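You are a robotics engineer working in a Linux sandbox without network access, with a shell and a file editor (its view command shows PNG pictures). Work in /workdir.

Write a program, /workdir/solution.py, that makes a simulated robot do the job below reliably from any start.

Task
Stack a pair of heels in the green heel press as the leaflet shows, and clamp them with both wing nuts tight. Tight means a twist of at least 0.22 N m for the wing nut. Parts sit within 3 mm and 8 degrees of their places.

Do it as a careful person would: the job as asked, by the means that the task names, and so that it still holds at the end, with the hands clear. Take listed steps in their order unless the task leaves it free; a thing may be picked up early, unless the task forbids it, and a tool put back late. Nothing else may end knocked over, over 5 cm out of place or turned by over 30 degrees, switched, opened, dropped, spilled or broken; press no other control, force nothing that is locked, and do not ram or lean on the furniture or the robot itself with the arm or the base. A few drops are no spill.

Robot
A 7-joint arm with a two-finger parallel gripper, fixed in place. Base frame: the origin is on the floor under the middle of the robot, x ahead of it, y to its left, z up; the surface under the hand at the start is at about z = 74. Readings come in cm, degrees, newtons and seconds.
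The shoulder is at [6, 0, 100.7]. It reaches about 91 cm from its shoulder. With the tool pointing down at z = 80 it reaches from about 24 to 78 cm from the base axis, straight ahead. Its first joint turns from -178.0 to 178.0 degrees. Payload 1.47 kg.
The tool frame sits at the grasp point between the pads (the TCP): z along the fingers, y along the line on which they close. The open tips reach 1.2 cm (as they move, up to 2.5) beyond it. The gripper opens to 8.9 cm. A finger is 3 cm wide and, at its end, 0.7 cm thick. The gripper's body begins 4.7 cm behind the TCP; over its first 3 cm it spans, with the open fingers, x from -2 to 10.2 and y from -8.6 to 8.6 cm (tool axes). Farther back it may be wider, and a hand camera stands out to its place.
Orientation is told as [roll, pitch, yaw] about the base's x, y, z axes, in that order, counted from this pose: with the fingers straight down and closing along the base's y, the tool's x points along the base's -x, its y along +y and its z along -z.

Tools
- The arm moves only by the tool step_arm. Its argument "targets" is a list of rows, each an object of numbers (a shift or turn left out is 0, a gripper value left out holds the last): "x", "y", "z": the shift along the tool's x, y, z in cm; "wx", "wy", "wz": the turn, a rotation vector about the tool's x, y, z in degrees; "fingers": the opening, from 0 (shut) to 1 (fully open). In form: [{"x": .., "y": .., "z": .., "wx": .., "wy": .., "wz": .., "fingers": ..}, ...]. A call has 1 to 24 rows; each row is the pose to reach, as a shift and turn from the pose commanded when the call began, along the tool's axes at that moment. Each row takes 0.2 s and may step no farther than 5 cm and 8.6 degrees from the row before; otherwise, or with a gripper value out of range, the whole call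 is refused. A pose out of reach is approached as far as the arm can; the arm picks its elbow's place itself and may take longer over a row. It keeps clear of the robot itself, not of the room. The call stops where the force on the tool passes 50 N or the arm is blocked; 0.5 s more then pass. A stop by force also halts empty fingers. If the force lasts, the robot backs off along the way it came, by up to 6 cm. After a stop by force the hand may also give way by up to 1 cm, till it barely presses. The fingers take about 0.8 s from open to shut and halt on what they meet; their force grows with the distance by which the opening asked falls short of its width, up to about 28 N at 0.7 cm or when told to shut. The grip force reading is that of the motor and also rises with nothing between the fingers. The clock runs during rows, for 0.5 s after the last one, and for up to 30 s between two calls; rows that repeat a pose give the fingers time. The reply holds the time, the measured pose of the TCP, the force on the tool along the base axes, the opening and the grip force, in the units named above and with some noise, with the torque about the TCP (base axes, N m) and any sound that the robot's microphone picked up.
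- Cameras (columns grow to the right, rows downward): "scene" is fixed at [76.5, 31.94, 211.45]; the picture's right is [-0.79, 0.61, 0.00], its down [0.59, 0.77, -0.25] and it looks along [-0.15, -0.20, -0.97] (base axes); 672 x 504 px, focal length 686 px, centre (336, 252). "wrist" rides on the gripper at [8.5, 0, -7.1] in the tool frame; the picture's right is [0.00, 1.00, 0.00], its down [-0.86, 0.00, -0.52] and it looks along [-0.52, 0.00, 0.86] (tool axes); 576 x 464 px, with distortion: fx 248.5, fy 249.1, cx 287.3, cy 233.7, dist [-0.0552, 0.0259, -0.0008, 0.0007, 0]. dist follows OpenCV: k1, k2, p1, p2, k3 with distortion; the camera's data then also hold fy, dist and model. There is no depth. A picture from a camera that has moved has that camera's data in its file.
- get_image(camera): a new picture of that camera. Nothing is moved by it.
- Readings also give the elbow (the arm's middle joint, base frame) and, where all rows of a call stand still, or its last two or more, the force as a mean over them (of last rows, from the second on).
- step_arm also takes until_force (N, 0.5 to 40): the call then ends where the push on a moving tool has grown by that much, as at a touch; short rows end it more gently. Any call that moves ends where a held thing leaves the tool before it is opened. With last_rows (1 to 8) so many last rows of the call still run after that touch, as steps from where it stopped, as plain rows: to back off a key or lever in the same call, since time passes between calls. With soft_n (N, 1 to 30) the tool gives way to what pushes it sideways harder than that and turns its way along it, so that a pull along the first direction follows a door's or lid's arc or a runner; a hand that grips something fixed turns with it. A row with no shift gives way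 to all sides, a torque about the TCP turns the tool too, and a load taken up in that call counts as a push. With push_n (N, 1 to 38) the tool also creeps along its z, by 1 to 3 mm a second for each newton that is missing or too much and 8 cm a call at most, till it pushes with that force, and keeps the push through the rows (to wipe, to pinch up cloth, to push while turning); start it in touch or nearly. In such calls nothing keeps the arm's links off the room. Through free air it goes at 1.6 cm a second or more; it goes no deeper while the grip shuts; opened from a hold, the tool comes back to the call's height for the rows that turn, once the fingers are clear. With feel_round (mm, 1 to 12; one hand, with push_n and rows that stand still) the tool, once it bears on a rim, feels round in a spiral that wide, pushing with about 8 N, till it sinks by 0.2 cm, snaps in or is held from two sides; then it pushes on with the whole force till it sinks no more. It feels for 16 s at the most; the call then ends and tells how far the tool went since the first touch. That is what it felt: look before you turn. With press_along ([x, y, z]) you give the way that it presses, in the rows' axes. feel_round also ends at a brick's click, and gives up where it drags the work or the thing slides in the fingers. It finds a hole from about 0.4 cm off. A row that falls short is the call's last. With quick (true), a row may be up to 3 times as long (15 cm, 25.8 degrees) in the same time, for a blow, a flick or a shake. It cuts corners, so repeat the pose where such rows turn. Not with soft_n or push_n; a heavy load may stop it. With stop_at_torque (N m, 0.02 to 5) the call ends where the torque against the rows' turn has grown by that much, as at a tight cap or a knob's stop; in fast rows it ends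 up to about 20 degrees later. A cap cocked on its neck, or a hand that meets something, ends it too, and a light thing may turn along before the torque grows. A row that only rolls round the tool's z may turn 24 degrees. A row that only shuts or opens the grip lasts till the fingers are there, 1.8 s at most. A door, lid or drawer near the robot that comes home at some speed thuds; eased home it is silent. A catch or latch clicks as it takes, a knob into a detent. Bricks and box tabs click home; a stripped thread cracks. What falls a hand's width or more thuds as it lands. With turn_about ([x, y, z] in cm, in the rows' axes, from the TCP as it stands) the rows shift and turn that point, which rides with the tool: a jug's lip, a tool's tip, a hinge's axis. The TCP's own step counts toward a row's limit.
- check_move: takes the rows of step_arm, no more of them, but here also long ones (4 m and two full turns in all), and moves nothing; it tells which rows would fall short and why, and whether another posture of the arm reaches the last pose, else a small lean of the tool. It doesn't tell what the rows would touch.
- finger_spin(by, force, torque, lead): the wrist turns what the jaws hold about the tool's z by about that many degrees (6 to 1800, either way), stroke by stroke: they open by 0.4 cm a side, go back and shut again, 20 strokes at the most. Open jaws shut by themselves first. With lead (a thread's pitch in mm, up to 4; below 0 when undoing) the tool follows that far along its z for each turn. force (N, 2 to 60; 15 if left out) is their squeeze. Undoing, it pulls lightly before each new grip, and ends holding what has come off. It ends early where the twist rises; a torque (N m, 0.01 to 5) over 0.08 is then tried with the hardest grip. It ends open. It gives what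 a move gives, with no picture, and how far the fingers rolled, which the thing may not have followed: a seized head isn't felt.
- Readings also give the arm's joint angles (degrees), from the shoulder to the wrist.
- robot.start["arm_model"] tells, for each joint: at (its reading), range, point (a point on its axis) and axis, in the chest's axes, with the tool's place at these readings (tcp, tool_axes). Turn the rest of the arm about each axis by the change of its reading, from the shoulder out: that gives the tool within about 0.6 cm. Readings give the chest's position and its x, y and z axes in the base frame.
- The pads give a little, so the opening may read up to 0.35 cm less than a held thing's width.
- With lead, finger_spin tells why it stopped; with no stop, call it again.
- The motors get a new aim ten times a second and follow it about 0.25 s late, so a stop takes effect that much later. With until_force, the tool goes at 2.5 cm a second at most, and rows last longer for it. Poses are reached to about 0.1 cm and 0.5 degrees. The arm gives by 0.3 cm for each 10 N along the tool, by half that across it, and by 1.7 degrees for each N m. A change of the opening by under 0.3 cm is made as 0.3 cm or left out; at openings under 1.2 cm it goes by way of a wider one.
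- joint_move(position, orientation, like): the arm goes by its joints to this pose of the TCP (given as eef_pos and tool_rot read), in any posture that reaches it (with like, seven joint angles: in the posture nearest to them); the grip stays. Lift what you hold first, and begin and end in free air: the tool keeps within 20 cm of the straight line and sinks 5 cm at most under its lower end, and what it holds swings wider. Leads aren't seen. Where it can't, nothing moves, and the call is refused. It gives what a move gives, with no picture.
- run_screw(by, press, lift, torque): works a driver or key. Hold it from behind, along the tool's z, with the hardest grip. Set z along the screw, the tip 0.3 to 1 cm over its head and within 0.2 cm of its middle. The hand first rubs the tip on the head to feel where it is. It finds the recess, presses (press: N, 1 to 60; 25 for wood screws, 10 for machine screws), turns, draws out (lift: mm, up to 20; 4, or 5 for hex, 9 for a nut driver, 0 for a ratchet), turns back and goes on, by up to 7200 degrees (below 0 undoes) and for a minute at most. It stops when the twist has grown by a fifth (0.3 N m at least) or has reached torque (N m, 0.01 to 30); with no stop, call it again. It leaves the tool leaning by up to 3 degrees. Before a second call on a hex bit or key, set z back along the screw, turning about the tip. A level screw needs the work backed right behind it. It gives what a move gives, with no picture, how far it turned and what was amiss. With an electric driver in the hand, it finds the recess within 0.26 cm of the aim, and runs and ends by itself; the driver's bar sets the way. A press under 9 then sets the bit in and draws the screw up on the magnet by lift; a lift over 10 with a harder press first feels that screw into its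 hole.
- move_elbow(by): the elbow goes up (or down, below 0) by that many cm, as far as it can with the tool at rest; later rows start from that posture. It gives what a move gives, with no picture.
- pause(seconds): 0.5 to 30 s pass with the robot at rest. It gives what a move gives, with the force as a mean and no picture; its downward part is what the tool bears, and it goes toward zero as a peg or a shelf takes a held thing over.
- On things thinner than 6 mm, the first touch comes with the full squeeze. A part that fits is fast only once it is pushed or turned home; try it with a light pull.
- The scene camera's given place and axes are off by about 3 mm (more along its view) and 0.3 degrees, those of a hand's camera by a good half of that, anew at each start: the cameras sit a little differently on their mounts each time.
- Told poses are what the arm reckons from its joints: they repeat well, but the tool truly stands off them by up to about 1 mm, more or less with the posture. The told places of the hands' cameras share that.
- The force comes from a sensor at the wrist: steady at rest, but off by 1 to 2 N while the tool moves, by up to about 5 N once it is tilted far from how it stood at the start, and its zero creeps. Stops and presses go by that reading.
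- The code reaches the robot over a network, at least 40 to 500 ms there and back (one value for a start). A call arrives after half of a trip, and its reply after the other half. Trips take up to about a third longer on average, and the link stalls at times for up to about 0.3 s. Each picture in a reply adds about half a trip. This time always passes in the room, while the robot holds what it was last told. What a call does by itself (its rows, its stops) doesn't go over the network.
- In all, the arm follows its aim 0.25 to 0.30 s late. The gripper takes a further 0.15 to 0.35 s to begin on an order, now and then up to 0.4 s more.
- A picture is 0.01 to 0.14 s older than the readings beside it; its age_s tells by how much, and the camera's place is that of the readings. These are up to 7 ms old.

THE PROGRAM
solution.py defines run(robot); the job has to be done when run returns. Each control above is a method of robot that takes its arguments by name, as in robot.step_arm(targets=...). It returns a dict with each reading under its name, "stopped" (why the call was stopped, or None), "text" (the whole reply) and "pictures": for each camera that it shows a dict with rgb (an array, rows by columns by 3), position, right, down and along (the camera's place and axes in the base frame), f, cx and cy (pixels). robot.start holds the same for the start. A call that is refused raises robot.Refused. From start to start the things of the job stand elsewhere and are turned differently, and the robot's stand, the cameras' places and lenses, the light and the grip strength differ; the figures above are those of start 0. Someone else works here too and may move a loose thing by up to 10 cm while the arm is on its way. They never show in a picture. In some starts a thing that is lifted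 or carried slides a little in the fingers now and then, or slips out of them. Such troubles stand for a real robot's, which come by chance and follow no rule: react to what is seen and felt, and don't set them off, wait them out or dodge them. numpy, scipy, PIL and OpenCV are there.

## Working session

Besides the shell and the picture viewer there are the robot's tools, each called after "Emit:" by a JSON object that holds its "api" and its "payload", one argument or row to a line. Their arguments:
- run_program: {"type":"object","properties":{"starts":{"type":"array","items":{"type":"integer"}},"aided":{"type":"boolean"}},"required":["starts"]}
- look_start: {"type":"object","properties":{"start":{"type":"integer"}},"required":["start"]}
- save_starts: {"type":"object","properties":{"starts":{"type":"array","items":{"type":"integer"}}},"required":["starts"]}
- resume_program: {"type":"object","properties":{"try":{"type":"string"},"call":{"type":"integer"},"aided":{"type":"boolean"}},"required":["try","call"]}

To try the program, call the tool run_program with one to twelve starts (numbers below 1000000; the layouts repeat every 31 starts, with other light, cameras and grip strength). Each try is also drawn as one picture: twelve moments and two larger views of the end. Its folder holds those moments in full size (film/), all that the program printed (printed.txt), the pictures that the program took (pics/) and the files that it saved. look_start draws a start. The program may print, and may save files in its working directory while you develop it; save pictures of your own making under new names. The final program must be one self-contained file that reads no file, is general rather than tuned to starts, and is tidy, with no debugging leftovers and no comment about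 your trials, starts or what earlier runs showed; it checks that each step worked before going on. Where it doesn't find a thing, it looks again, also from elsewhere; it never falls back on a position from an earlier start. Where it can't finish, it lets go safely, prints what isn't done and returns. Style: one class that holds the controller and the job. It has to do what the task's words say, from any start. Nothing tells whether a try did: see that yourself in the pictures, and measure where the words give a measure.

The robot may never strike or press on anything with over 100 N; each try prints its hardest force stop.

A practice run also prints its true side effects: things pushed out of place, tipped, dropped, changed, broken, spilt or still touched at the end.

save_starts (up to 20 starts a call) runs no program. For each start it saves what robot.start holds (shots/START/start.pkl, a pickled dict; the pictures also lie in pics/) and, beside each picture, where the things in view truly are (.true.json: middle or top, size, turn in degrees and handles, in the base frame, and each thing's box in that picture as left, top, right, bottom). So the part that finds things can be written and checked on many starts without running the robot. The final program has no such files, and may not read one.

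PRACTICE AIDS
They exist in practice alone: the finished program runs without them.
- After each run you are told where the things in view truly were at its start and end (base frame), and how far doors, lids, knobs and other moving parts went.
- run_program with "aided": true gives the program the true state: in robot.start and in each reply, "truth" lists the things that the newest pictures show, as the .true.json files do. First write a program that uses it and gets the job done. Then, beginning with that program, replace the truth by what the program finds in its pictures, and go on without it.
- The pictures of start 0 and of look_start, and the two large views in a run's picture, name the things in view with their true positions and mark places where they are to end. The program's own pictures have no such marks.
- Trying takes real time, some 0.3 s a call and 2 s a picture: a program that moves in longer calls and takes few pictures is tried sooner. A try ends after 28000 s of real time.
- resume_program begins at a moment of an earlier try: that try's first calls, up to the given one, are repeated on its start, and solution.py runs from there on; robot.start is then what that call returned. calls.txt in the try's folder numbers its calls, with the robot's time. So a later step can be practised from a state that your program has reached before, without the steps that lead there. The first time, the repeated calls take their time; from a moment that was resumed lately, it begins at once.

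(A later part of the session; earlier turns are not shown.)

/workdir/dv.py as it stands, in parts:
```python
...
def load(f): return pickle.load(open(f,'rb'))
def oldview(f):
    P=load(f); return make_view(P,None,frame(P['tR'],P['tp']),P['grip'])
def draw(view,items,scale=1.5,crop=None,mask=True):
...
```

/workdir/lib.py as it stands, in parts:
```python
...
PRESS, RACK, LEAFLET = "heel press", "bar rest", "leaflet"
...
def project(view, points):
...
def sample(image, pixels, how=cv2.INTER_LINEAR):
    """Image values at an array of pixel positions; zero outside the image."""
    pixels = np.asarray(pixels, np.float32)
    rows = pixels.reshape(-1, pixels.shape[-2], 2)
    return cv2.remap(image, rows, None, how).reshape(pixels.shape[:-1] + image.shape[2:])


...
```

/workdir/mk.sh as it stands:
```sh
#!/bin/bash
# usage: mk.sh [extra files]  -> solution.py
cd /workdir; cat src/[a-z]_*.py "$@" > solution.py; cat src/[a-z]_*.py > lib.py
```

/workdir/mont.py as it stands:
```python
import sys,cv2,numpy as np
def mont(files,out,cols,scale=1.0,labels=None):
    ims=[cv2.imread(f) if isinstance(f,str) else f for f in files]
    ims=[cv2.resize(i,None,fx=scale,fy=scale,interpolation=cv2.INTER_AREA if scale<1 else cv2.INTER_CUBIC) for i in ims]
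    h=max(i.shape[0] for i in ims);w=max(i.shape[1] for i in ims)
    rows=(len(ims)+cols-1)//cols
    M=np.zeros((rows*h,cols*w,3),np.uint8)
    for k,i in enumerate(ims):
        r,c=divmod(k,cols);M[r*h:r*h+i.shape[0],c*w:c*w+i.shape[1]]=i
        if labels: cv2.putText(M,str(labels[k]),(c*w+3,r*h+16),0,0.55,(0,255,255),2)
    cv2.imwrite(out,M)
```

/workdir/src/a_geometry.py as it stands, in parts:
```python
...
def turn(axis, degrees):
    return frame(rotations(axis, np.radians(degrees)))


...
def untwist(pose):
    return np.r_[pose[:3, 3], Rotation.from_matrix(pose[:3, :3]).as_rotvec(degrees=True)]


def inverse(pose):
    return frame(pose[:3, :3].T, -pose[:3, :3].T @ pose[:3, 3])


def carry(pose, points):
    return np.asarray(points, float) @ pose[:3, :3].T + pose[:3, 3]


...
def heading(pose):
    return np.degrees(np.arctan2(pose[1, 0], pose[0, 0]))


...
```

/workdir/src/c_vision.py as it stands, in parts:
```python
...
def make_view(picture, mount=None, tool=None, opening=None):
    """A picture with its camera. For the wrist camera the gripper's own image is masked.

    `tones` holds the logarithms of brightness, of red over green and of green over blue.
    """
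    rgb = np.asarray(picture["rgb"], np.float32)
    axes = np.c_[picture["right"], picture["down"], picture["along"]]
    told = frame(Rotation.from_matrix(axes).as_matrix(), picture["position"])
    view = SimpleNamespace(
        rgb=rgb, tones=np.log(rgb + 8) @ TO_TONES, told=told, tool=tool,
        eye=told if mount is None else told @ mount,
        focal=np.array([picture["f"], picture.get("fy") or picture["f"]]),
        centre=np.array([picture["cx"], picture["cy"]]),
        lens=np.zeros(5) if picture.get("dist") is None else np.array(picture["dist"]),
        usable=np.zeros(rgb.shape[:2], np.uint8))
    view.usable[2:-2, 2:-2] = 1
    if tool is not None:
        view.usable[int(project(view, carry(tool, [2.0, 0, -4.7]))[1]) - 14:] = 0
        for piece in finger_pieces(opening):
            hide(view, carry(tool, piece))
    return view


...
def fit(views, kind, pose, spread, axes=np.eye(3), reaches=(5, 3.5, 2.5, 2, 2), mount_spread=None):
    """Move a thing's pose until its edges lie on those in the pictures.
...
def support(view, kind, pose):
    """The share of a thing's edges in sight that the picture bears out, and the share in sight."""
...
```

Emit:
{"api": "run_program", "payload": {
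  "starts": [0,1,2,3,4,5,6,7,8,9,10,11],
  "aided": true
}}

```text
start 0: the program ran to its end; ended at 28 s after 19 calls; force stops 0; side effects: none; picture: runs/009_start0/film.png
truly, at the start (base frame, cm): dark lift middle [76.5, 11.8, 74.4], turned 18.0 degrees; dark lift middle [27.0, -17.0, 74.4], turned 73.0 degrees; pale lift middle [61.3, 13.1, 74.4], turned -110.0 degrees; pale lift middle [70.0, -4.6, 74.4], turned -142.0 degrees; oxblood lift middle [25.9, -7.8, 74.4], turned -116.0 degrees; oxblood lift middle [48.7, 18.4, 74.4], turned 57.0 degrees; tan lift middle [52.6, 2.0, 74.4], turned 49.0 degrees; tan lift middle [32.4, 10.7, 74.4], turned 11.0 degrees; rubber top piece middle [67.1, -12.9, 74.4], turned -78.0 degrees; rubber top piece middle [40.6, 1.3, 74.4], turned 46.0 degrees; wooden caul middle [57.9, 8.8, 75.0], turned -5.0 degrees; pressure bar middle [53.4, -20.3, 75.6], turned 176.0 degrees; wing nut middle [75.7, -16.5, 74.8], turned -10.0 degrees; wing nut middle [35.0, -13.5, 74.8], turned -168.0 degrees
truly, at the end (base frame, cm): dark lift middle [76.5, 11.8, 74.4], turned 18.0 degrees; dark lift middle [27.0, -17.0, 74.4], turned 73.0 degrees; pale lift middle [61.3, 13.1, 74.4], turned -110.0 degrees; pale lift middle [70.0, -4.6, 74.4], turned -142.0 degrees; oxblood lift middle [25.9, -7.8, 74.4], turned -116.0 degrees; oxblood lift middle [48.7, 18.4, 74.4], turned 57.0 degrees; tan lift middle [52.6, 2.0, 74.4], turned 49.0 degrees; tan lift middle [32.4, 10.7, 74.4], turned 11.0 degrees; rubber top piece middle [67.1, -12.9, 74.4], turned -78.0 degrees; rubber top piece middle [40.6, 1.3, 74.4], turned 46.0 degrees; wooden caul middle [57.9, 8.8, 75.0], turned -5.0 degrees; pressure bar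 middle [53.4, -20.3, 75.6], turned 176.0 degrees; wing nut middle [75.7, -16.5, 74.8], turned -10.0 degrees; wing nut middle [35.0, -13.5, 74.8], turned -168.0 degrees; bar rest middle [53.6, -17.0, 74.6], turned 176.0 degrees; leaflet middle [52.0, -34.6, 87.3], turned 180.0 degrees

start 1: the program ran to its end; ended at 29 s after 19 calls; force stops 0; side effects: none; picture: runs/009_start1/film.png
truly, at the start (base frame, cm): dark lift middle [40.2, -13.9, 74.4], turned 172.0 degrees; dark lift middle [72.7, -34.0, 74.4], turned 76.0 degrees; pale lift middle [45.4, -38.7, 74.4], turned -33.0 degrees; pale lift middle [65.0, -0.8, 74.4], turned 87.0 degrees; oxblood lift middle [64.0, -43.2, 74.4], turned 175.0 degrees; oxblood lift middle [58.5, 15.5, 74.4], turned -2.0 degrees; tan lift middle [56.4, -2.4, 74.4], turned 173.0 degrees; tan lift middle [45.5, -27.7, 74.4], turned 171.0 degrees; rubber top piece middle [74.9, 2.2, 74.4], turned 137.0 degrees; rubber top piece middle [38.0, -25.5, 74.4], turned -8.0 degrees; wooden caul middle [48.5, 0.5, 74.6], turned -164.0 degrees; pressure bar middle [75.5, -16.2, 75.6], turned -84.0 degrees; wing nut middle [69.0, 10.6, 74.8], turned 131.0 degrees; wing nut middle [51.8, -21.1, 74.8], turned 163.0 degrees
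truly, at the end (base frame, cm): dark lift middle [40.2, -13.9, 74.4], turned 172.0 degrees; dark lift middle [72.7, -34.0, 74.4], turned 76.0 degrees; pale lift middle [45.4, -38.7, 74.4], turned -33.0 degrees; pale lift middle [65.0, -0.8, 74.4], turned 87.0 degrees; oxblood lift middle [64.0, -43.2, 74.4], turned 175.0 degrees; oxblood lift middle [58.5, 15.5, 74.4], turned -2.0 degrees; tan lift middle [56.4, -2.4, 74.4], turned 173.0 degrees; tan lift middle [45.5, -27.7, 74.4], turned 171.0 degrees; rubber top piece middle [74.9, 2.2, 74.4], turned 137.0 degrees; rubber top piece middle [38.0, -25.5, 74.4], turned -8.0 degrees; wooden caul middle [48.5, 0.5, 74.6], turned -164.0 degrees; pressure bar middle [75.5, -16.2, 75.6], turned -84.0 degrees; wing nut middle [69.0, 10.6, 74.8], turned 131.0 degrees; wing nut middle [51.8, -21.1, 74.8], turned 163.0 degrees; left toe half middle [77.3, 20.9, 76.2], turned -90.0 degrees; bar rest middle [72.2, -16.5, 74.6], turned -84.0 degrees

start 2: the program ran to its end; ended at 21 s after 19 calls; force stops 0; side effects: none; picture: runs/009_start2/film.png
truly, at the start (base frame, cm): dark lift middle [68.7, -31.3, 74.4], turned 19.0 degrees; dark lift middle [25.9, -32.7, 74.4], turned -38.0 degrees; pale lift middle [42.4, -2.3, 74.4], turned 99.0 degrees; pale lift middle [56.8, -47.6, 74.4], turned -161.0 degrees; oxblood lift middle [39.0, -22.2, 74.4], turned 131.0 degrees; oxblood lift middle [64.2, -23.3, 74.4], turned -114.0 degrees; tan lift middle [53.3, -37.3, 74.4], turned 69.0 degrees; tan lift middle [28.2, -19.0, 74.4], turned -66.0 degrees; rubber top piece middle [47.4, -53.3, 74.4], turned -149.0 degrees; rubber top piece middle [47.7, -29.4, 74.4], turned -92.0 degrees; wooden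 caul middle [12.6, -30.4, 74.6], turned -143.0 degrees; pressure bar middle [31.5, -48.4, 75.6], turned 137.0 degrees; wing nut middle [52.8, -63.7, 74.8], turned 166.0 degrees; wing nut middle [48.8, -12.4, 74.8], turned 156.0 degrees
truly, at the end (base frame, cm): dark lift middle [68.7, -31.3, 74.4], turned 19.0 degrees; dark lift middle [25.9, -32.7, 74.4], turned -38.0 degrees; pale lift middle [42.4, -2.3, 74.4], turned 99.0 degrees; pale lift middle [56.8, -47.6, 74.4], turned -161.0 degrees; oxblood lift middle [39.0, -22.2, 74.4], turned 131.0 degrees; oxblood lift middle [64.2, -23.3, 74.4], turned -114.0 degrees; tan lift middle [53.3, -37.3, 74.4], turned 69.0 degrees; tan lift middle [28.2, -19.0, 74.4], turned -66.0 degrees; rubber top piece middle [47.4, -53.3, 74.4], turned -149.0 degrees; rubber top piece middle [47.7, -29.4, 74.4], turned -92.0 degrees; wooden caul middle [12.6, -30.4, 74.6], turned -143.0 degrees; pressure bar middle [31.5, -48.4, 75.6], turned 137.0 degrees; wing nut middle [52.8, -63.7, 74.8], turned 166.0 degrees; wing nut middle [48.8, -12.4, 74.8], turned 156.0 degrees; bar rest middle [33.8, -46.0, 74.6], turned 137.0 degrees; leaflet middle [23.0, -57.7, 87.3], turned 135.0 degrees

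start 3: the program ran to its end; ended at 22 s after 19 calls; force stops 0; side effects: none; picture: runs/009_start3/film.png
truly, at the start (base frame, cm): dark lift middle [71.4, 3.4, 74.4], turned 124.0 degrees; dark lift middle [26.8, -12.4, 74.4], turned 24.0 degrees; pale lift middle [42.7, 16.4, 74.4], turned 175.0 degrees; pale lift middle [76.4, -7.7, 74.4], turned 50.0 degrees; oxblood lift middle [30.6, 0.1, 74.4], turned -149.0 degrees; oxblood lift middle [36.2, 8.5, 74.4], turned 99.0 degrees; tan lift middle [62.7, 8.8, 74.4], turned 100.0 degrees; tan lift middle [39.1, 26.5, 74.4], turned -3.0 degrees; rubber top piece middle [78.1, 12.2, 74.4], turned -107.0 degrees; rubber top piece middle [54.3, 7.2, 74.4], turned 134.0 degrees; wooden caul middle [57.9, 19.9, 75.0], turned 132.0 degrees; pressure bar middle [52.0, -17.3, 75.6], turned 180.0 degrees; wing nut middle [65.6, -11.2, 74.8], turned -51.0 degrees; wing nut middle [40.1, -10.4, 74.8], turned 69.0 degrees; leaflet middle [52.0, -29.6, 87.3], turned 180.0 degrees; bar rest middle [52.0, -14.0, 74.6], turned 180.0 degrees
truly, at the end (base frame, cm): dark lift middle [71.4, 3.4, 74.4], turned 124.0 degrees; dark lift middle [26.8, -12.4, 74.4], turned 24.0 degrees; pale lift middle [42.7, 16.4, 74.4], turned 175.0 degrees; pale lift middle [76.4, -7.7, 74.4], turned 50.0 degrees; oxblood lift middle [30.6, 0.1, 74.4], turned -149.0 degrees; oxblood lift middle [36.2, 8.5, 74.4], turned 99.0 degrees; tan lift middle [62.7, 8.8, 74.4], turned 100.0 degrees; tan lift middle [39.1, 26.5, 74.4], turned -3.0 degrees; rubber top piece middle [78.1, 12.2, 74.4], turned -107.0 degrees; rubber top piece middle [54.3, 7.2, 74.4], turned 134.0 degrees; wooden caul middle [57.9, 19.9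, 75.0], turned 132.0 degrees; pressure bar middle [52.0, -17.3, 75.6], turned 180.0 degrees; wing nut middle [65.6, -11.2, 74.8], turned -51.0 degrees; wing nut middle [40.1, -10.4, 74.8], turned 69.0 degrees; leaflet middle [52.0, -29.6, 87.3], turned 180.0 degrees; bar rest middle [52.0, -14.0, 74.6], turned 180.0 degrees

start 4: the program ran to its end; ended at 32 s after 19 calls; force stops 0; side effects: none; picture: runs/009_start4/film.png
truly, at the start (base frame, cm): dark lift middle [86.3, 5.6, 74.4], turned -23.0 degrees; dark lift middle [36.8, -10.3, 74.4], turned -177.0 degrees; pale lift middle [73.0, 26.3, 74.4], turned 180.0 degrees; pale lift middle [72.9, 16.7, 74.4], turned 53.0 degrees; oxblood lift middle [43.2, 2.5, 74.4], turned 78.0 degrees; oxblood lift middle [83.2, 27.3, 74.4], turned -64.0 degrees; tan lift middle [44.8, 11.4, 74.4], turned 72.0 degrees; tan lift middle [57.1, 24.3, 74.4], turned 118.0 degrees; rubber top piece middle [81.8, -3.6, 74.4], turned -18.0 degrees; rubber top piece middle [57.2, 13.5, 74.4], turned -121.0 degrees; wooden caul middle [62.0, -6.2, 75.8], turned 180.0 degrees; pressure bar middle [62.0, -12.3, 75.6], turned 180.0 degrees; wing nut middle [77.7, 8.0, 74.8], turned -154.0 degrees; wing nut middle [48.5, 24.7, 74.8], turned -4.0 degrees; leaflet middle [62.0, -24.6, 87.3], turned 180.0 degrees; bar rest middle [62.0, -9.0, 74.6], turned 180.0 degrees
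truly, at the end (base frame, cm): dark lift middle [86.3, 5.6, 74.4], turned -23.0 degrees; dark lift middle [36.8, -10.3, 74.4], turned -177.0 degrees; pale lift middle [73.0, 26.3, 74.4], turned 180.0 degrees; pale lift middle [72.9, 16.7, 74.4], turned 53.0 degrees; oxblood lift middle [43.2, 2.5, 74.4], turned 78.0 degrees; oxblood lift middle [83.2, 27.3, 74.4], turned -64.0 degrees; tan lift middle [44.8, 11.4, 74.4], turned 72.0 degrees; tan lift middle [57.1, 24.3, 74.4], turned 118.0 degrees; rubber top piece middle [81.8, -3.6, 74.4], turned -18.0 degrees; rubber top piece middle [57.2, 13.5, 74.4], turned -121.0 degrees; wooden caul middle [62.0, -6.2, 75.8], turned 180.0 degrees; pressure bar middle [62.0, -12.3, 75.6], turned 180.0 degrees; wing nut middle [77.7, 8.0, 74.8], turned -154.0 degrees; wing nut middle [48.5, 24.7, 74.8], turned -4.0 degrees; bar rest middle [62.0, -9.0, 74.6], turned 180.0 degrees; leaflet middle [62.0, -24.6, 87.3], turned 180.0 degrees

start 5: the program ran to its end; ended at 23 s after 19 calls; force stops 0; side effects: none; picture: runs/009_start5/film.png
truly, at the start (base frame, cm): dark lift middle [51.1, 27.6, 74.4], turned -144.0 degrees; dark lift middle [37.0, 0.2, 74.4], turned 90.0 degrees; pale lift middle [39.9, 17.4, 74.4], turned -93.0 degrees; pale lift middle [73.3, -2.9, 74.4], turned -140.0 degrees; oxblood lift middle [40.6, 33.9, 74.4], turned 75.0 degrees; oxblood lift middle [76.7, 32.2, 74.4], turned 18.0 degrees; tan lift middle [54.9, 16.2, 74.4], turned -174.0 degrees; tan lift middle [25.6, 25.5, 74.4], turned -34.0 degrees; rubber top piece middle [85.8, 3.3, 74.4], turned -142.0 degrees; rubber top piece middle [27.7, 5.1, 74.4], turned 118.0 degrees; wooden caul middle [69.6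, 19.2, 74.6], turned -63.0 degrees; pressure bar middle [51.4, -6.7, 75.6], turned 179.0 degrees; wing nut middle [63.3, -1.0, 74.8], turned -152.0 degrees; wing nut middle [25.1, -11.8, 74.8], turned -15.0 degrees; leaflet middle [52.0, -19.6, 87.3], turned -180.0 degrees; bar rest middle [51.5, -3.4, 74.6], turned 179.0 degrees
truly, at the end (base frame, cm): dark lift middle [51.1, 27.6, 74.4], turned -144.0 degrees; dark lift middle [37.0, 0.2, 74.4], turned 90.0 degrees; pale lift middle [39.9, 17.4, 74.4], turned -93.0 degrees; pale lift middle [73.3, -2.9, 74.4], turned -140.0 degrees; oxblood lift middle [40.6, 33.9, 74.4], turned 75.0 degrees; oxblood lift middle [76.7, 32.2, 74.4], turned 18.0 degrees; tan lift middle [54.9, 16.2, 74.4], turned -174.0 degrees; tan lift middle [25.6, 25.5, 74.4], turned -34.0 degrees; rubber top piece middle [85.8, 3.3, 74.4], turned -142.0 degrees; rubber top piece middle [27.7, 5.1, 74.4], turned 118.0 degrees; wooden caul middle [69.6, 19.2, 74.6], turned -63.0 degrees; pressure bar middle [51.4, -6.7, 75.6], turned 179.0 degrees; wing nut middle [63.3, -1.0, 74.8], turned -152.0 degrees; wing nut middle [25.1, -11.8, 74.8], turned -15.0 degrees; leaflet middle [52.0, -19.6, 87.3], turned -180.0 degrees; bar rest middle [51.5, -3.4, 74.6], turned 179.0 degrees

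start 6: the program ran to its end; ended at 25 s after 19 calls; force stops 0; side effects: none; picture: runs/009_start6/film.png
truly, at the start (base frame, cm): dark lift middle [85.5, -10.0, 74.4], turned -34.0 degrees; dark lift middle [40.3, -12.2, 74.4], turned 88.0 degrees; pale lift middle [63.0, 11.3, 74.4], turned -65.0 degrees; pale lift middle [51.5, 17.0, 74.4], turned -58.0 degrees; oxblood lift middle [37.0, -4.3, 74.4], turned -96.0 degrees; oxblood lift middle [40.8, 17.9, 74.4], turned 20.0 degrees; tan lift middle [53.6, 2.8, 74.4], turned -9.0 degrees; tan lift middle [32.1, -20.2, 74.4], turned 50.0 degrees; rubber top piece middle [75.0, -13.7, 74.4], turned 62.0 degrees; rubber top piece middle [35.5, 3.4, 74.4], turned 149.0 degrees; wooden caul middle [57.2, -14.3, 75.8], turned -179.0 degrees; pressure bar middle [57.4, -20.4, 75.6], turned -179.0 degrees; wing nut middle [80.4, 9.3, 74.8], turned -20.0 degrees; wing nut middle [39.8, -23.7, 75.2], turned -149.0 degrees
truly, at the end (base frame, cm): dark lift middle [85.5, -10.0, 74.4], turned -34.0 degrees; dark lift middle [40.3, -12.2, 74.4], turned 88.0 degrees; pale lift middle [63.0, 11.3, 74.4], turned -65.0 degrees; pale lift middle [51.5, 17.0, 74.4], turned -58.0 degrees; oxblood lift middle [37.0, -4.3, 74.4], turned -96.0 degrees; oxblood lift middle [40.8, 17.9, 74.4], turned 20.0 degrees; tan lift middle [53.6, 2.8, 74.4], turned -9.0 degrees; tan lift middle [32.1, -20.2, 74.4], turned 50.0 degrees; rubber top piece middle [75.0, -13.7, 74.4], turned 62.0 degrees; rubber top piece middle [35.5, 3.4, 74.4], turned 149.0 degrees; wooden caul middle [57.2, -14.3, 75.8], turned -179.0 degrees; pressure bar middle [57.4, -20.4, 75.6], turned -179.0 degrees; wing nut middle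 [80.4, 9.3, 74.8], turned -20.0 degrees; wing nut middle [39.8, -23.7, 75.2], turned -149.0 degrees; leaflet middle [65.9, -33.8, 87.3], turned 179.0 degrees; bar rest middle [57.3, -17.1, 74.6], turned -179.0 degrees

start 7: the program ran to its end; ended at 24 s after 19 calls; force stops 0; side effects: none; picture: runs/009_start7/film.png
truly, at the start (base frame, cm): dark lift middle [67.5, 35.8, 74.4], turned -44.0 degrees; dark lift middle [31.5, 23.6, 74.4], turned 162.0 degrees; pale lift middle [41.3, 25.4, 74.4], turned 118.0 degrees; pale lift middle [82.4, 6.7, 74.4], turned 169.0 degrees; oxblood lift middle [52.4, 24.0, 74.4], turned -105.0 degrees; oxblood lift middle [73.6, 1.7, 74.4], turned -69.0 degrees; tan lift middle [70.7, 23.8, 74.4], turned -146.0 degrees; tan lift middle [33.6, 8.5, 74.4], turned 85.0 degrees; rubber top piece middle [84.6, -5.8, 74.4], turned 97.0 degrees; rubber top piece middle [72.9, 10.1, 74.4], turned 12.0 degrees; wooden caul middle [43.3, -0.4, 75.4], turned -178.0 degrees; pressure bar middle [55.7, -5.6, 75.6], turned 178.0 degrees; wing nut middle [62.9, 14.6, 74.8], turned 172.0 degrees; wing nut middle [30.0, -8.7, 74.8], turned -118.0 degrees; bar rest middle [55.8, -2.3, 74.6], turned 178.0 degrees; leaflet middle [57.0, -19.6, 87.3], turned 180.0 degrees
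truly, at the end (base frame, cm): dark lift middle [67.5, 35.8, 74.4], turned -44.0 degrees; dark lift middle [31.5, 23.6, 74.4], turned 162.0 degrees; pale lift middle [41.3, 25.4, 74.4], turned 118.0 degrees; pale lift middle [82.4, 6.7, 74.4], turned 169.0 degrees; oxblood lift middle [52.4, 24.0, 74.4], turned -105.0 degrees; oxblood lift middle [73.6, 1.7, 74.4], turned -69.0 degrees; tan lift middle [70.7, 23.8, 74.4], turned -146.0 degrees; tan lift middle [33.6, 8.5, 74.4], turned 85.0 degrees; rubber top piece middle [84.6, -5.8, 74.4], turned 97.0 degrees; rubber top piece middle [72.9, 10.1, 74.4], turned 12.0 degrees; wooden caul middle [43.3, -0.4, 75.4], turned -178.0 degrees; pressure bar middle [55.7, -5.6, 75.6], turned 178.0 degrees; wing nut middle [62.9, 14.6, 74.8], turned 172.0 degrees; wing nut middle [30.0, -8.7, 74.8], turned -118.0 degrees; bar rest middle [55.8, -2.3, 74.6], turned 178.0 degrees; leaflet middle [57.0, -19.6, 87.3], turned 180.0 degrees

start 8: the program ran to its end; ended at 24 s after 19 calls; force stops 0; side effects: none; picture: runs/009_start8/film.png
truly, at the start (base frame, cm): dark lift middle [49.1, 0.5, 74.4], turned -102.0 degrees; dark lift middle [26.0, -18.4, 74.4], turned -58.0 degrees; pale lift middle [33.0, 14.4, 74.4], turned 146.0 degrees; pale lift middle [57.2, -2.1, 74.4], turned -172.0 degrees; oxblood lift middle [33.9, -7.2, 74.4], turned 91.0 degrees; oxblood lift middle [32.6, 4.7, 74.4], turned 172.0 degrees; tan lift middle [67.6, 8.0, 74.4], turned -56.0 degrees; tan lift middle [44.4, 14.2, 74.4], turned -77.0 degrees; rubber top piece middle [75.3, -11.5, 74.4], turned -98.0 degrees; rubber top piece middle [55.4, 9.3, 74.4], turned -117.0 degrees; wooden caul middle [36.4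, 5.0, 75.3], turned 120.0 degrees; pressure bar middle [54.6, -25.6, 75.6], turned -179.0 degrees; wing nut middle [76.4, -2.2, 74.8], turned -20.0 degrees; wing nut middle [34.8, -15.8, 74.8], turned 42.0 degrees
truly, at the end (base frame, cm): dark lift middle [49.1, 0.5, 74.4], turned -102.0 degrees; dark lift middle [26.0, -18.4, 74.4], turned -58.0 degrees; pale lift middle [33.0, 14.4, 74.4], turned 146.0 degrees; pale lift middle [57.2, -2.1, 74.4], turned -172.0 degrees; oxblood lift middle [33.9, -7.2, 74.4], turned 91.0 degrees; oxblood lift middle [32.6, 4.7, 74.4], turned 172.0 degrees; tan lift middle [67.6, 8.0, 74.4], turned -56.0 degrees; tan lift middle [44.4, 14.2, 74.4], turned -77.0 degrees; rubber top piece middle [75.3, -11.5, 74.4], turned -98.0 degrees; rubber top piece middle [55.4, 9.3, 74.4], turned -117.0 degrees; wooden caul middle [36.4, 5.0, 75.3], turned 120.0 degrees; pressure bar middle [54.6, -25.6, 75.6], turned -179.0 degrees; wing nut middle [76.4, -2.2, 74.8], turned -20.0 degrees; wing nut middle [34.8, -15.8, 74.8], turned 42.0 degrees; bar rest middle [54.5, -22.3, 74.6], turned -179.0 degrees; leaflet middle [52.3, -39.2, 87.3], turned -178.0 degrees

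start 9: the program ran to its end; ended at 22 s after 19 calls; force stops 0; side effects: none; picture: runs/009_start9/film.png
truly, at the start (base frame, cm): dark lift middle [69.3, 3.5, 74.4], turned -120.0 degrees; dark lift middle [29.3, -2.2, 74.4], turned 169.0 degrees; pale lift middle [37.3, 19.0, 74.4], turned 39.0 degrees; pale lift middle [67.9, 15.9, 74.4], turned -147.0 degrees; oxblood lift middle [33.8, -14.3, 74.4], turned -22.0 degrees; oxblood lift middle [84.6, -5.0, 74.4], turned -9.0 degrees; tan lift middle [41.4, 9.6, 74.4], turned -174.0 degrees; tan lift middle [31.6, 7.6, 74.4], turned -10.0 degrees; rubber top piece middle [72.7, -9.3, 74.4], turned 40.0 degrees; rubber top piece middle [53.9, 19.5, 74.4], turned -68.0 degrees; wooden caul middle [52.0, -11.2, 75.8], turned 180.0 degrees; pressure bar middle [52.0, -17.3, 75.6], turned 180.0 degrees; wing nut middle [76.0, -15.1, 74.8], turned -1.0 degrees; wing nut middle [25.8, -21.8, 74.8], turned -80.0 degrees; leaflet middle [52.0, -29.6, 87.3], turned 180.0 degrees; bar rest middle [52.0, -14.0, 74.6], turned 180.0 degrees
truly, at the end (base frame, cm): dark lift middle [69.3, 3.5, 74.4], turned -120.0 degrees; dark lift middle [29.3, -2.2, 74.4], turned 169.0 degrees; pale lift middle [37.3, 19.0, 74.4], turned 39.0 degrees; pale lift middle [67.9, 15.9, 74.4], turned -147.0 degrees; oxblood lift middle [33.8, -14.3, 74.4], turned -22.0 degrees; oxblood lift middle [84.6, -5.0, 74.4], turned -9.0 degrees; tan lift middle [41.4, 9.6, 74.4], turned -174.0 degrees; tan lift middle [31.6, 7.6, 74.4], turned -10.0 degrees; rubber top piece middle [72.7, -9.3, 74.4], turned 40.0 degrees; rubber top piece middle [53.9, 19.5, 74.4], turned -68.0 degrees; wooden caul middle [52.0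, -11.2, 75.8], turned 180.0 degrees; pressure bar middle [52.0, -17.3, 75.6], turned 180.0 degrees; wing nut middle [76.0, -15.1, 74.8], turned -1.0 degrees; wing nut middle [25.8, -21.8, 74.8], turned -80.0 degrees; leaflet middle [52.0, -29.6, 87.3], turned 180.0 degrees; bar rest middle [52.0, -14.0, 74.6], turned 180.0 degrees

start 10: the program ran to its end; ended at 28 s after 19 calls; force stops 0; side effects: none; picture: runs/009_start10/film.png
truly, at the start (base frame, cm): dark lift middle [76.3, 6.8, 74.4], turned 175.0 degrees; dark lift middle [25.3, -19.7, 74.4], turned 98.0 degrees; pale lift middle [34.2, -15.2, 74.4], turned 126.0 degrees; pale lift middle [68.7, -5.9, 74.4], turned -109.0 degrees; oxblood lift middle [57.1, 1.2, 74.4], turned 160.0 degrees; oxblood lift middle [44.8, 0.7, 74.4], turned -88.0 degrees; tan lift middle [78.8, -7.0, 74.4], turned 6.0 degrees; tan lift middle [33.0, 5.7, 74.4], turned -66.0 degrees; rubber top piece middle [66.7, -16.8, 74.4], turned 161.0 degrees; rubber top piece middle [60.5, 10.2, 74.4], turned -94.0 degrees; wooden caul middle [29.5, -11.6, 75.2], turned 69.0 degrees; pressure bar middle [52.0, -22.3, 75.6], turned 180.0 degrees; wing nut middle [79.8, -24.7, 74.8], turned 86.0 degrees; wing nut middle [36.7, 13.4, 74.8], turned -67.0 degrees; bar rest middle [52.0, -19.0, 74.6], turned 180.0 degrees; leaflet middle [52.0, -34.6, 87.3], turned 180.0 degrees
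truly, at the end (base frame, cm): dark lift middle [76.3, 6.8, 74.4], turned 175.0 degrees; dark lift middle [25.3, -19.7, 74.4], turned 98.0 degrees; pale lift middle [34.2, -15.2, 74.4], turned 126.0 degrees; pale lift middle [68.7, -5.9, 74.4], turned -109.0 degrees; oxblood lift middle [57.1, 1.2, 74.4], turned 160.0 degrees; oxblood lift middle [44.8, 0.7, 74.4], turned -88.0 degrees; tan lift middle [78.8, -7.0, 74.4], turned 6.0 degrees; tan lift middle [33.0, 5.7, 74.4], turned -66.0 degrees; rubber top piece middle [66.7, -16.8, 74.4], turned 161.0 degrees; rubber top piece middle [60.5, 10.2, 74.4], turned -94.0 degrees; wooden caul middle [29.5, -11.6, 75.2], turned 69.0 degrees; pressure bar middle [52.0, -22.3, 75.6], turned 180.0 degrees; wing nut middle [79.8, -24.7, 74.8], turned 86.0 degrees; wing nut middle [36.7, 13.4, 74.8], turned -67.0 degrees; leaflet middle [52.0, -34.6, 87.3], turned 180.0 degrees; bar rest middle [52.0, -19.0, 74.6], turned 180.0 degrees

start 11: the program ran to its end; ended at 23 s after 19 calls; force stops 0; side effects: none; picture: runs/009_start11/film.png
truly, at the start (base frame, cm): dark lift middle [70.1, -2.2, 74.4], turned -172.0 degrees; dark lift middle [30.2, 4.9, 74.4], turned 60.0 degrees; pale lift middle [32.8, 25.1, 74.4], turned 173.0 degrees; pale lift middle [79.1, -1.1, 74.4], turned -53.0 degrees; oxblood lift middle [51.4, 27.0, 74.4], turned -150.0 degrees; oxblood lift middle [77.7, 18.7, 74.4], turned 32.0 degrees; tan lift middle [49.7, 12.7, 74.4], turned -152.0 degrees; tan lift middle [38.1, 14.0, 74.4], turned -107.0 degrees; rubber top piece middle [70.4, 7.0, 74.4], turned -96.0 degrees; rubber top piece middle [69.3, 18.5, 74.4], turned -18.0 degrees; wooden caul middle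 [51.3, 25.8, 75.4], turned -168.0 degrees; pressure bar middle [52.4, -11.9, 75.6], turned 180.0 degrees; wing nut middle [63.7, 11.2, 74.8], turned 34.0 degrees; wing nut middle [32.6, -3.7, 74.8], turned -80.0 degrees; leaflet middle [52.0, -24.6, 87.3], turned 180.0 degrees; bar rest middle [52.4, -8.6, 74.6], turned 180.0 degrees
truly, at the end (base frame, cm): dark lift middle [70.1, -2.2, 74.4], turned -172.0 degrees; dark lift middle [30.2, 4.9, 74.4], turned 60.0 degrees; pale lift middle [32.8, 25.1, 74.4], turned 173.0 degrees; pale lift middle [79.1, -1.1, 74.4], turned -53.0 degrees; oxblood lift middle [51.4, 27.0, 74.4], turned -150.0 degrees; oxblood lift middle [77.7, 18.7, 74.4], turned 32.0 degrees; tan lift middle [49.7, 12.7, 74.4], turned -152.0 degrees; tan lift middle [38.1, 14.0, 74.4], turned -107.0 degrees; rubber top piece middle [70.4, 7.0, 74.4], turned -96.0 degrees; rubber top piece middle [69.3, 18.5, 74.4], turned -18.0 degrees; wooden caul middle [51.3, 25.8, 75.4], turned -168.0 degrees; pressure bar middle [52.4, -11.9, 75.6], turned 180.0 degrees; wing nut middle [63.7, 11.2, 74.8], turned 34.0 degrees; wing nut middle [32.6, -3.7, 74.8], turned -80.0 degrees; bar rest middle [52.4, -8.6, 74.6], turned 180.0 degrees; leaflet middle [52.0, -24.6, 87.3], turned 180.0 degrees
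```

```bash
cd /workdir && cat runs/009_start1/log.txt | cut -c1-170 | head -8; grep -h "no view" runs/009_*/log.txt | sort | uniq -c; python - <<'E'
from dv import *
ims=[]
for n,t in((1,'p0'),(1,'p1'),(1,'s0'),(6,'s3'),(8,'s1'),(10,'s2')):
    v=oldview(f'runs/009_start{n}/{t}.pkl'); ims.append(draw(v,[],1))
mont(ims,'v/a.png',3)
E
```

```text
jm [ 32.  49.   6. -41. -26.   7. -19.] dt 3.0 err [-0.3  0.1  0.2 -0.1  0.1  0.1  0. ] [ 0.07 -0.04  0.07 -0.15 -0.1   0.09] None
look p0 240 31
jm [ -9.  -6.   0.  27.  10. -32. -12.] dt 1.9 err [ 1.1  0.1 -1.3 -0.2  0.6  0.1 -0.1] [ 0.03 -0.    0.01 -0.15  0.2   0.19] None
look p1 -109.99999749552195 15
jm [  -4.  -11.   -1.   22.   17.  -29. -105.] dt 4.2 err [-0.2  0.   0.2 -0.  -0.3 -0.   0.1] [ 0.01  0.03 -0.03 -0.07  0.   -0.1 ] None
look p2 -19.999997495521953 15
jm [ -11.   10.    6.  -20.   16.   27. -105.] dt 3.3 err [-1.8 -0.2  2.2  0.4 -1.3 -0.6  0.9] [ 0.02 -0.02 -0.   -0.23 -0.1   0.1 ] None
look p3 70.00000250447805 15
```

View /workdir/v/a.png

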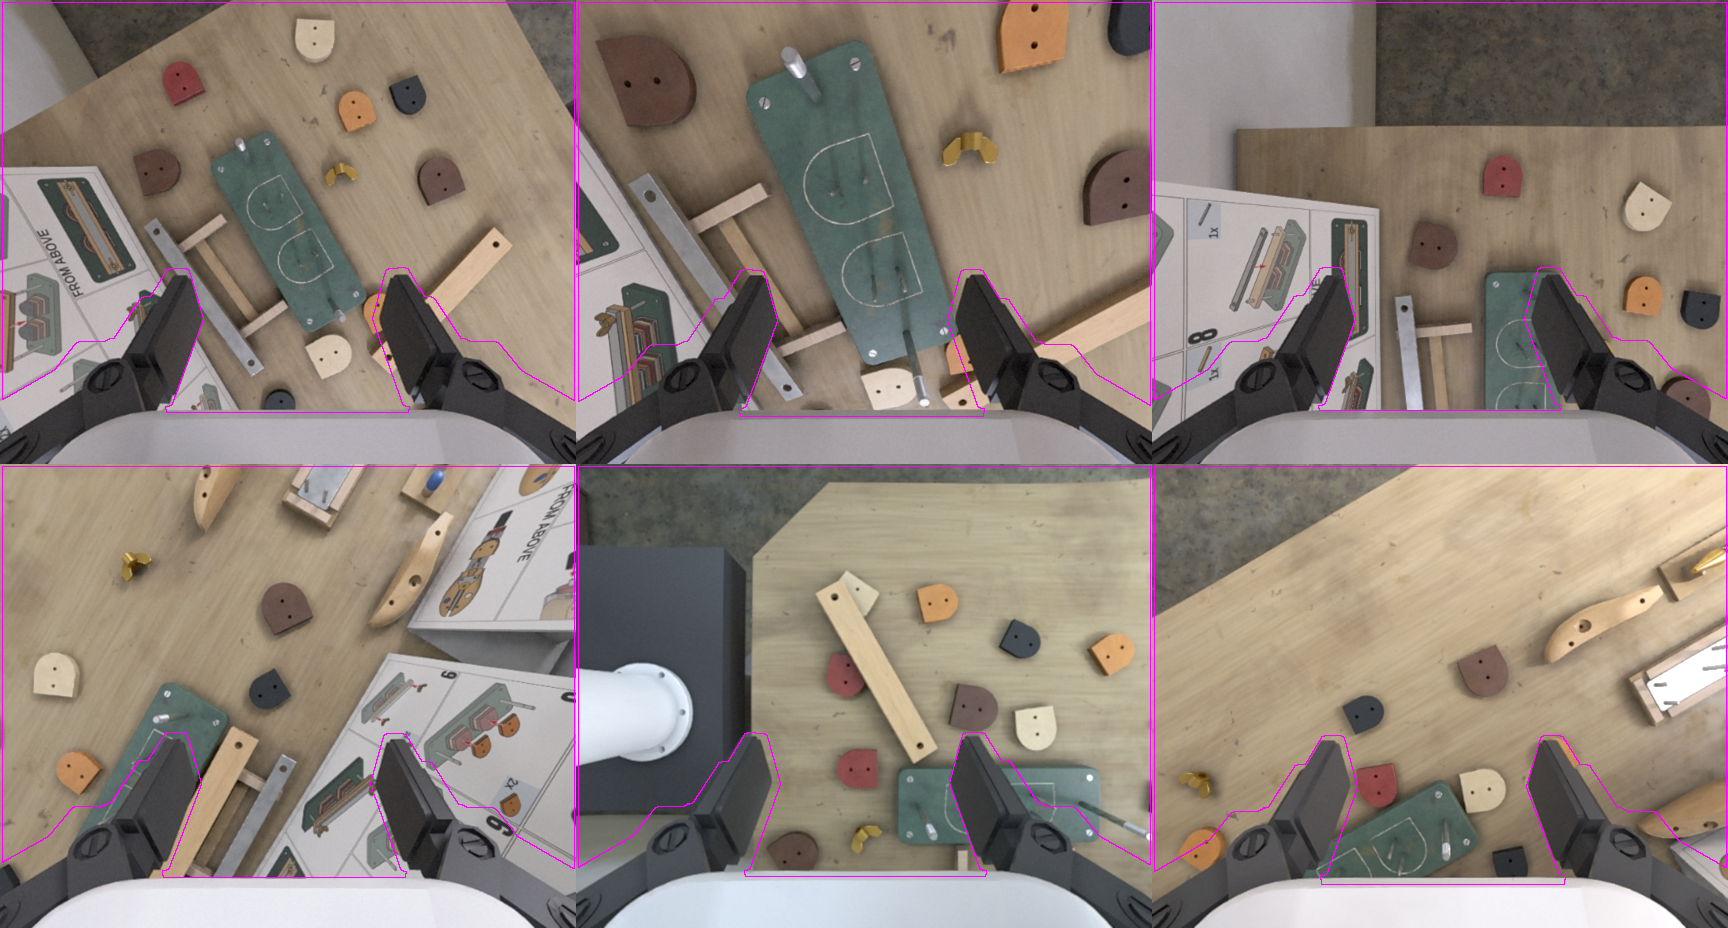

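```bash
cd /workdir && sed -i 's/\[2.0, 0, -4.7\]))\[1\]) - 14/[2.0, 0, -4.7]))[1]) - 22/' src/c_vision.py && ./mk.sh && cat >> dv.py <<'E'
def views(n,run=9):
    return {t:oldview(f'runs/{run:03d}_start{n}/{t}.pkl') for t in 'p0 p1 p2 p3 p4 s0 s1 s2 s3'.split()}
def calib(n,V):
    P=load(f'runs/009_start{n}/P.pkl')
    sc=[]
    for Q in(P,P@turn(Z,180)):
        Q=fit([V['p0']],PRESS,Q,(1,1,.1,0,0,3),reaches=(9,7,5,3.5,2.5,2)); sc.append((support(V['p0'],PRESS,Q)[0],Q))
    Q=max(sc,key=lambda a:a[0])[1]
    vs=[V[f'p{i}'] for i in range(5)]
    Q=fit(vs,PRESS,Q,(.5,.5,.3,0,0,1),reaches=(6,4,3,2.5,2,2),mount_spread=(.2,.2,.3,.25,.25,.25))
    m=inverse(vs[0].told)@vs[0].eye
    for v in V.values(): v.eye=v.told@m
    return Q,m,[s for s,_ in sc]
E
python - <<'E'
from dv import *
ims=[]
for n in range(12):
    V=views(n); Q,m,sc=calib(n,V)
    print(n,np.array(sc),Q[:3,3],'%.2f'%heading(Q),untwist(m),np.array([support(V[f'p{i}'],PRESS,Q)[0] for i in range(5)]))
    if n in(1,8):
        for t in('p1','p2'): ims.append(draw(V[t],[(PRESS,Q)],2.5,(carry(Q,(0,0,1.6)),170),False))
mont(ims,'v/a.png',2)
E
```

```text
0 [0.79 0.36] [52.06 -6.26 74.2 ] 179.78 [-0.14 -0.07 -0.28 -0.12  0.3  -0.02] [0.79 0.72 0.65 0.7  0.73]
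1 [0.79 0.36] [ 61.42 -17.91  73.99] -89.86 [-0.14 -0.05 -0.19  0.03  0.11  0.02] [0.8  0.74 0.75 0.75 0.77]
2 [0.82 0.4 ] [ 42.88 -37.76  74.18] 134.88 [ 0.15 -0.04 -0.15 -0.06 -0.05 -0.02] [0.81 0.72 0.75 0.73 0.76]
3 [0.79 0.46] [52.08 -1.38 74.  ] -179.88 [ 0.14  0.16  0.01 -0.14 -0.02 -0.02] [0.79 0.72 0.73 0.71 0.73]
4 [0.75 0.43] [62.12  3.65 74.14] 179.97 [0.05 0.07 0.23 0.09 0.09 0.02] [0.79 0.73 0.74 0.74 0.76]
5 [0.81 0.35] [51.93  8.53 74.13] 179.75 [-0.02  0.15 -0.07 -0.23  0.24  0.01] [0.79 0.7  0.73 0.71 0.71]
6 [0.81 0.38] [57.14 -6.61 74.05] 179.93 [ 0.   -0.02  0.01  0.08  0.4   0.01] [0.8  0.74 0.75 0.72 0.75]
7 [0.78 0.37] [57.02  8.66 74.04] 179.96 [-0.06  0.12  0.22  0.02  0.11  0.  ] [0.8  0.69 0.71 0.7  0.77]
8 [0.8  0.32] [ 51.93 -11.35  74.06] -179.99 [ 0.01  0.11 -0.19 -0.18  0.43 -0.01] [0.8  0.72 0.76 0.74 0.77]
9 [0.81 0.46] [52.11 -1.46 74.09] 179.74 [-0.11  0.02  0.07  0.02  0.2  -0.01] [0.79 0.71 0.7  0.71 0.76]
10 [0.8  0.34] [52.05 -6.35 74.02] 180.00 [-0.02 -0.09 -0.15 -0.06  0.28  0.03] [0.8  0.73 0.74 0.72 0.73]
11 [0.78 0.37] [52.03  3.66 74.2 ] 180.00 [ 0.09  0.14  0.11 -0.11  0.07 -0.02] [0.8  0.72 0.72 0.73 0.78]
```

View /workdir/v/a.png

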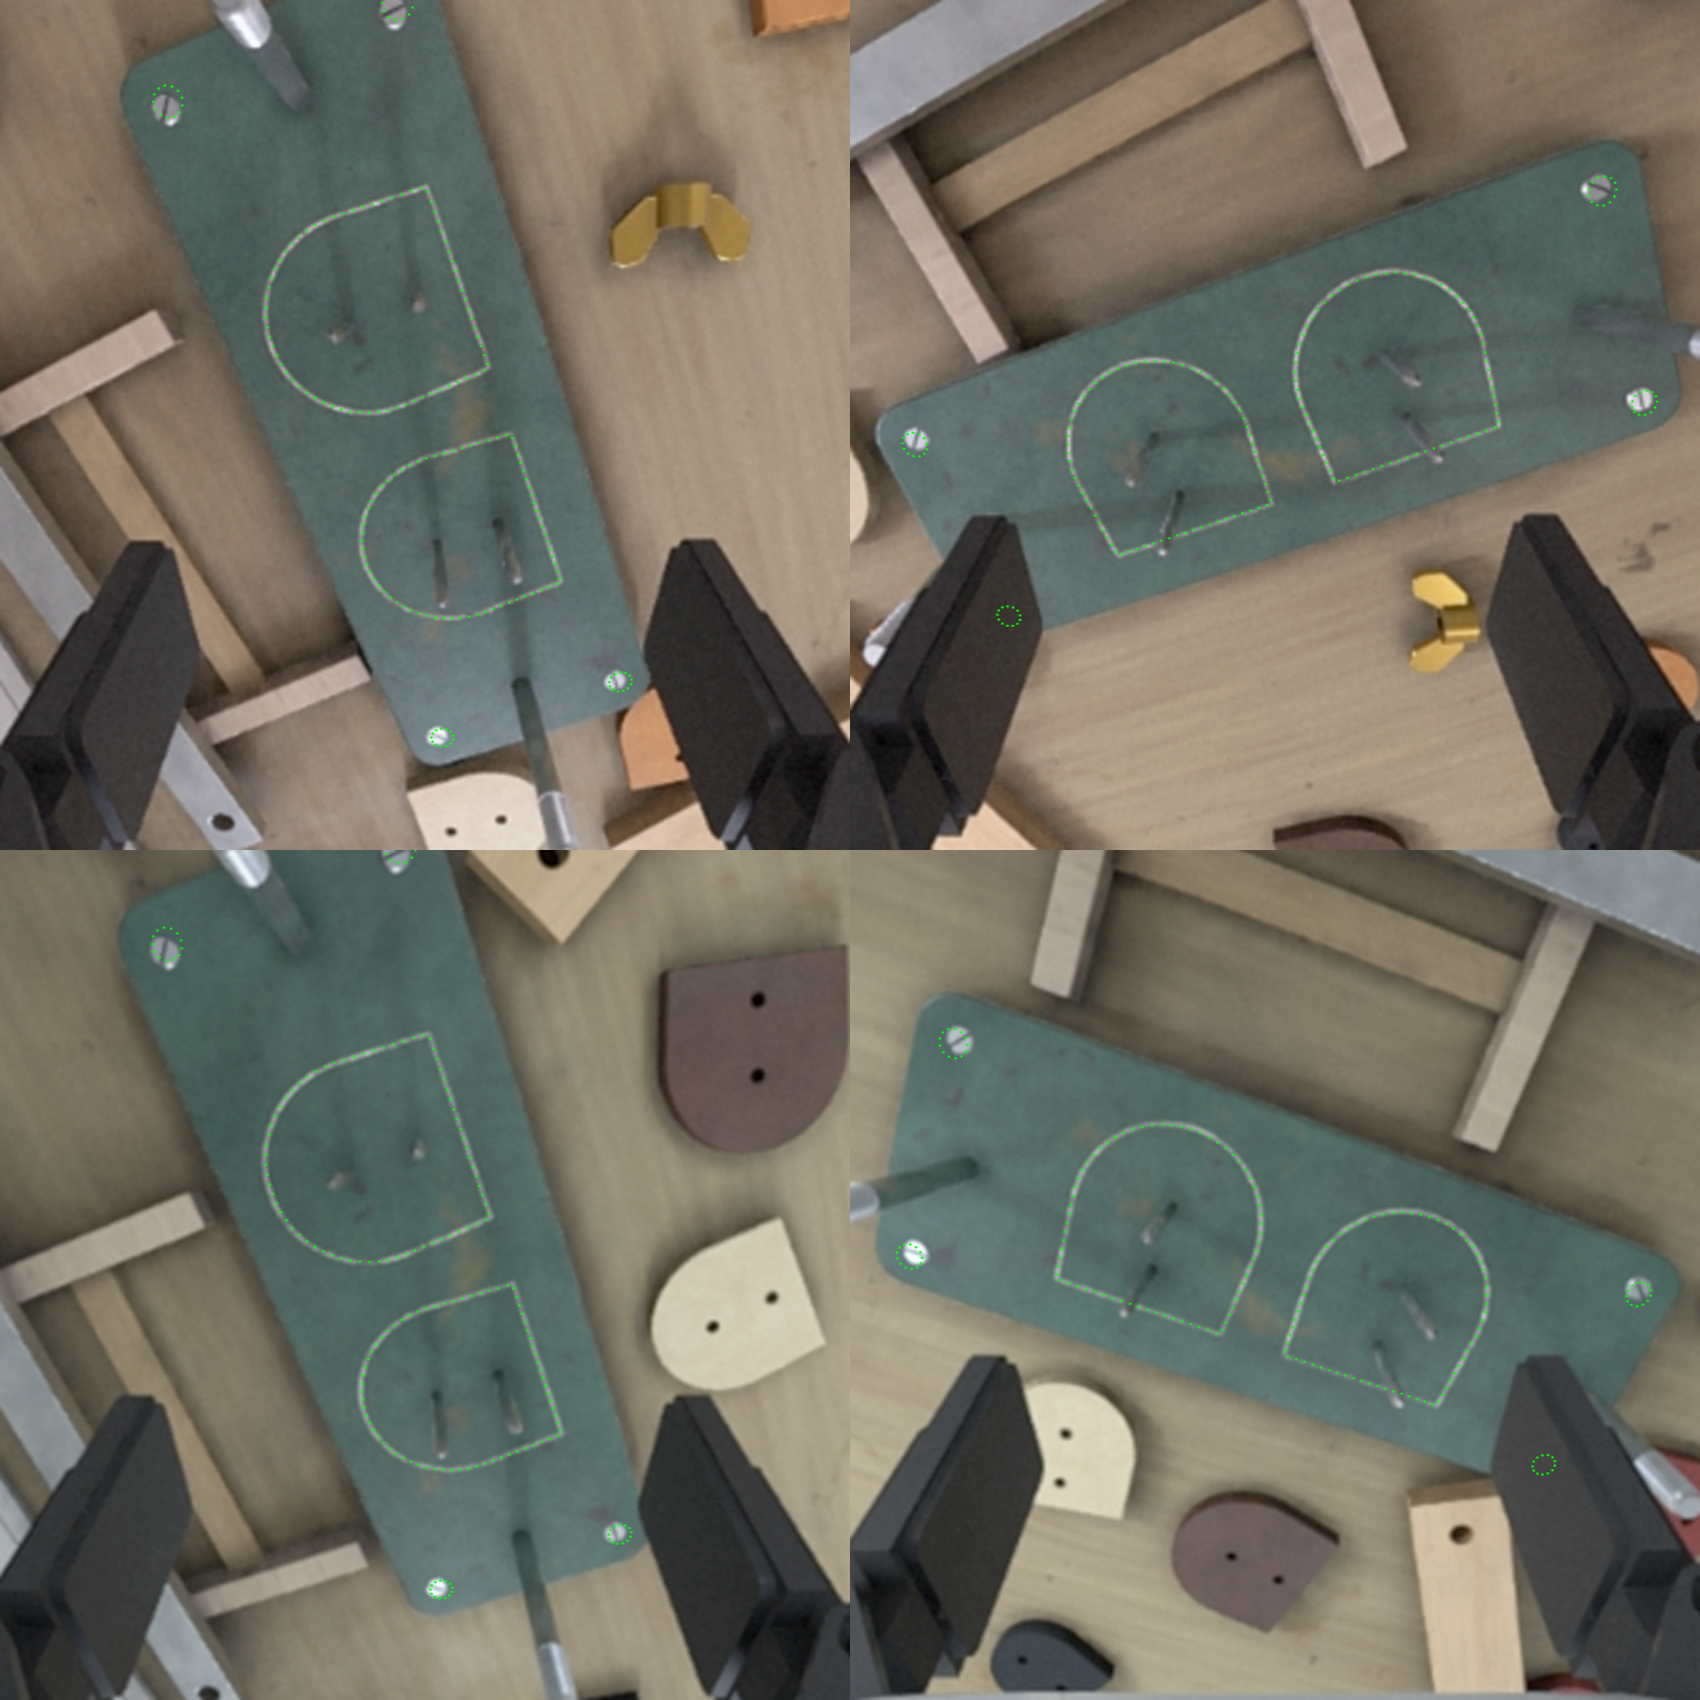

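```bash
cd /workdir && python - <<'E'
from dv import *
acc={}
us=np.arange(-14,14.001,.02); vs=np.arange(5.5,-5.501,-.02)
G=np.stack(np.broadcast_arrays(us,vs[:,None],0.),-1)
for n in range(12):
    V=views(n); Q,m,sc=calib(n,V)
    for i in range(1,5):
        v=V[f'p{i}']
        for z in(1.6,5.5,8.7):
            px=project(v,carry(Q,G+(0,0,z))); ok=sample(v.usable,px,cv2.INTER_NEAREST)[...,None]
            a=acc.setdefault(z,[0,0]); a[0]=a[0]+sample(v.rgb,px)*ok; a[1]=a[1]+ok.astype(float)
ims=[]
for z,a in acc.items():
    I=(a[0]/np.maximum(a[1],1)); 
    g=I[...,0].astype(np.float32); d=cv2.GaussianBlur(g,(0,0),3)-cv2.GaussianBlur(g,(0,0),40)
    feats={1.6:[(x,y,.7) for x in(-11.5,11.5) for y in(-3.5,3.5)],5.5:[(x,y,.35) for x in(-4,4) for y in(-1.1,1.1)],8.7:[(x,0,.7) for x in(-10.6,10.6)]}[z]
    for x,y,r in feats:
        m=np.hypot(G[...,0]-x,G[...,1]-y)<r; lo=np.median(g[(np.hypot(G[...,0]-x,G[...,1]-y)<r+.2)&~m]); w=(g>(np.percentile(g[m],90)+lo)/2)*m
        print(z,(G[w>0].mean(0)[:2]).round(3),'r %.2f'%np.sqrt(w.sum()*.0004/np.pi))
    if z==1.6:
        rg=np.log(I[...,0]/I[...,1])
        for nm,prof,ax in(('u',rg[abs(vs)>2][abs(vs[abs(vs)>2])<3].mean(0),us),('v',rg[:,(abs(us)<1)].mean(1),vs)):
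            dd=abs(np.gradient(cv2.GaussianBlur(prof[None],(0,0),2)[0])); h=len(ax)//2; print(nm,ax[dd[:h].argmax()],ax[h+dd[h:].argmax()])
    im=np.clip(I*1.3,0,255).astype(np.uint8)[:,:,::-1].copy(); ims.append(im)
mont(ims,'v/a.png',1,.8)
E
```

```text
1.6 [-11.49  -3.24] r 0.38
1.6 [-11.49   3.75] r 0.38
1.6 [11.45 -3.23] r 0.38
1.6 [11.44  3.77] r 0.39
u -12.840000000000025 12.859999999999427
v 5.060000000000009 -4.459999999999788
5.5 [-3.98 -1.18] r 0.17
5.5 [-4.01  1.04] r 0.17
5.5 [ 3.93 -1.16] r 0.17
5.5 [3.94 1.05] r 0.18
8.7 [-10.46   0.07] r 0.30
8.7 [10.3  -0.02] r 0.37
```

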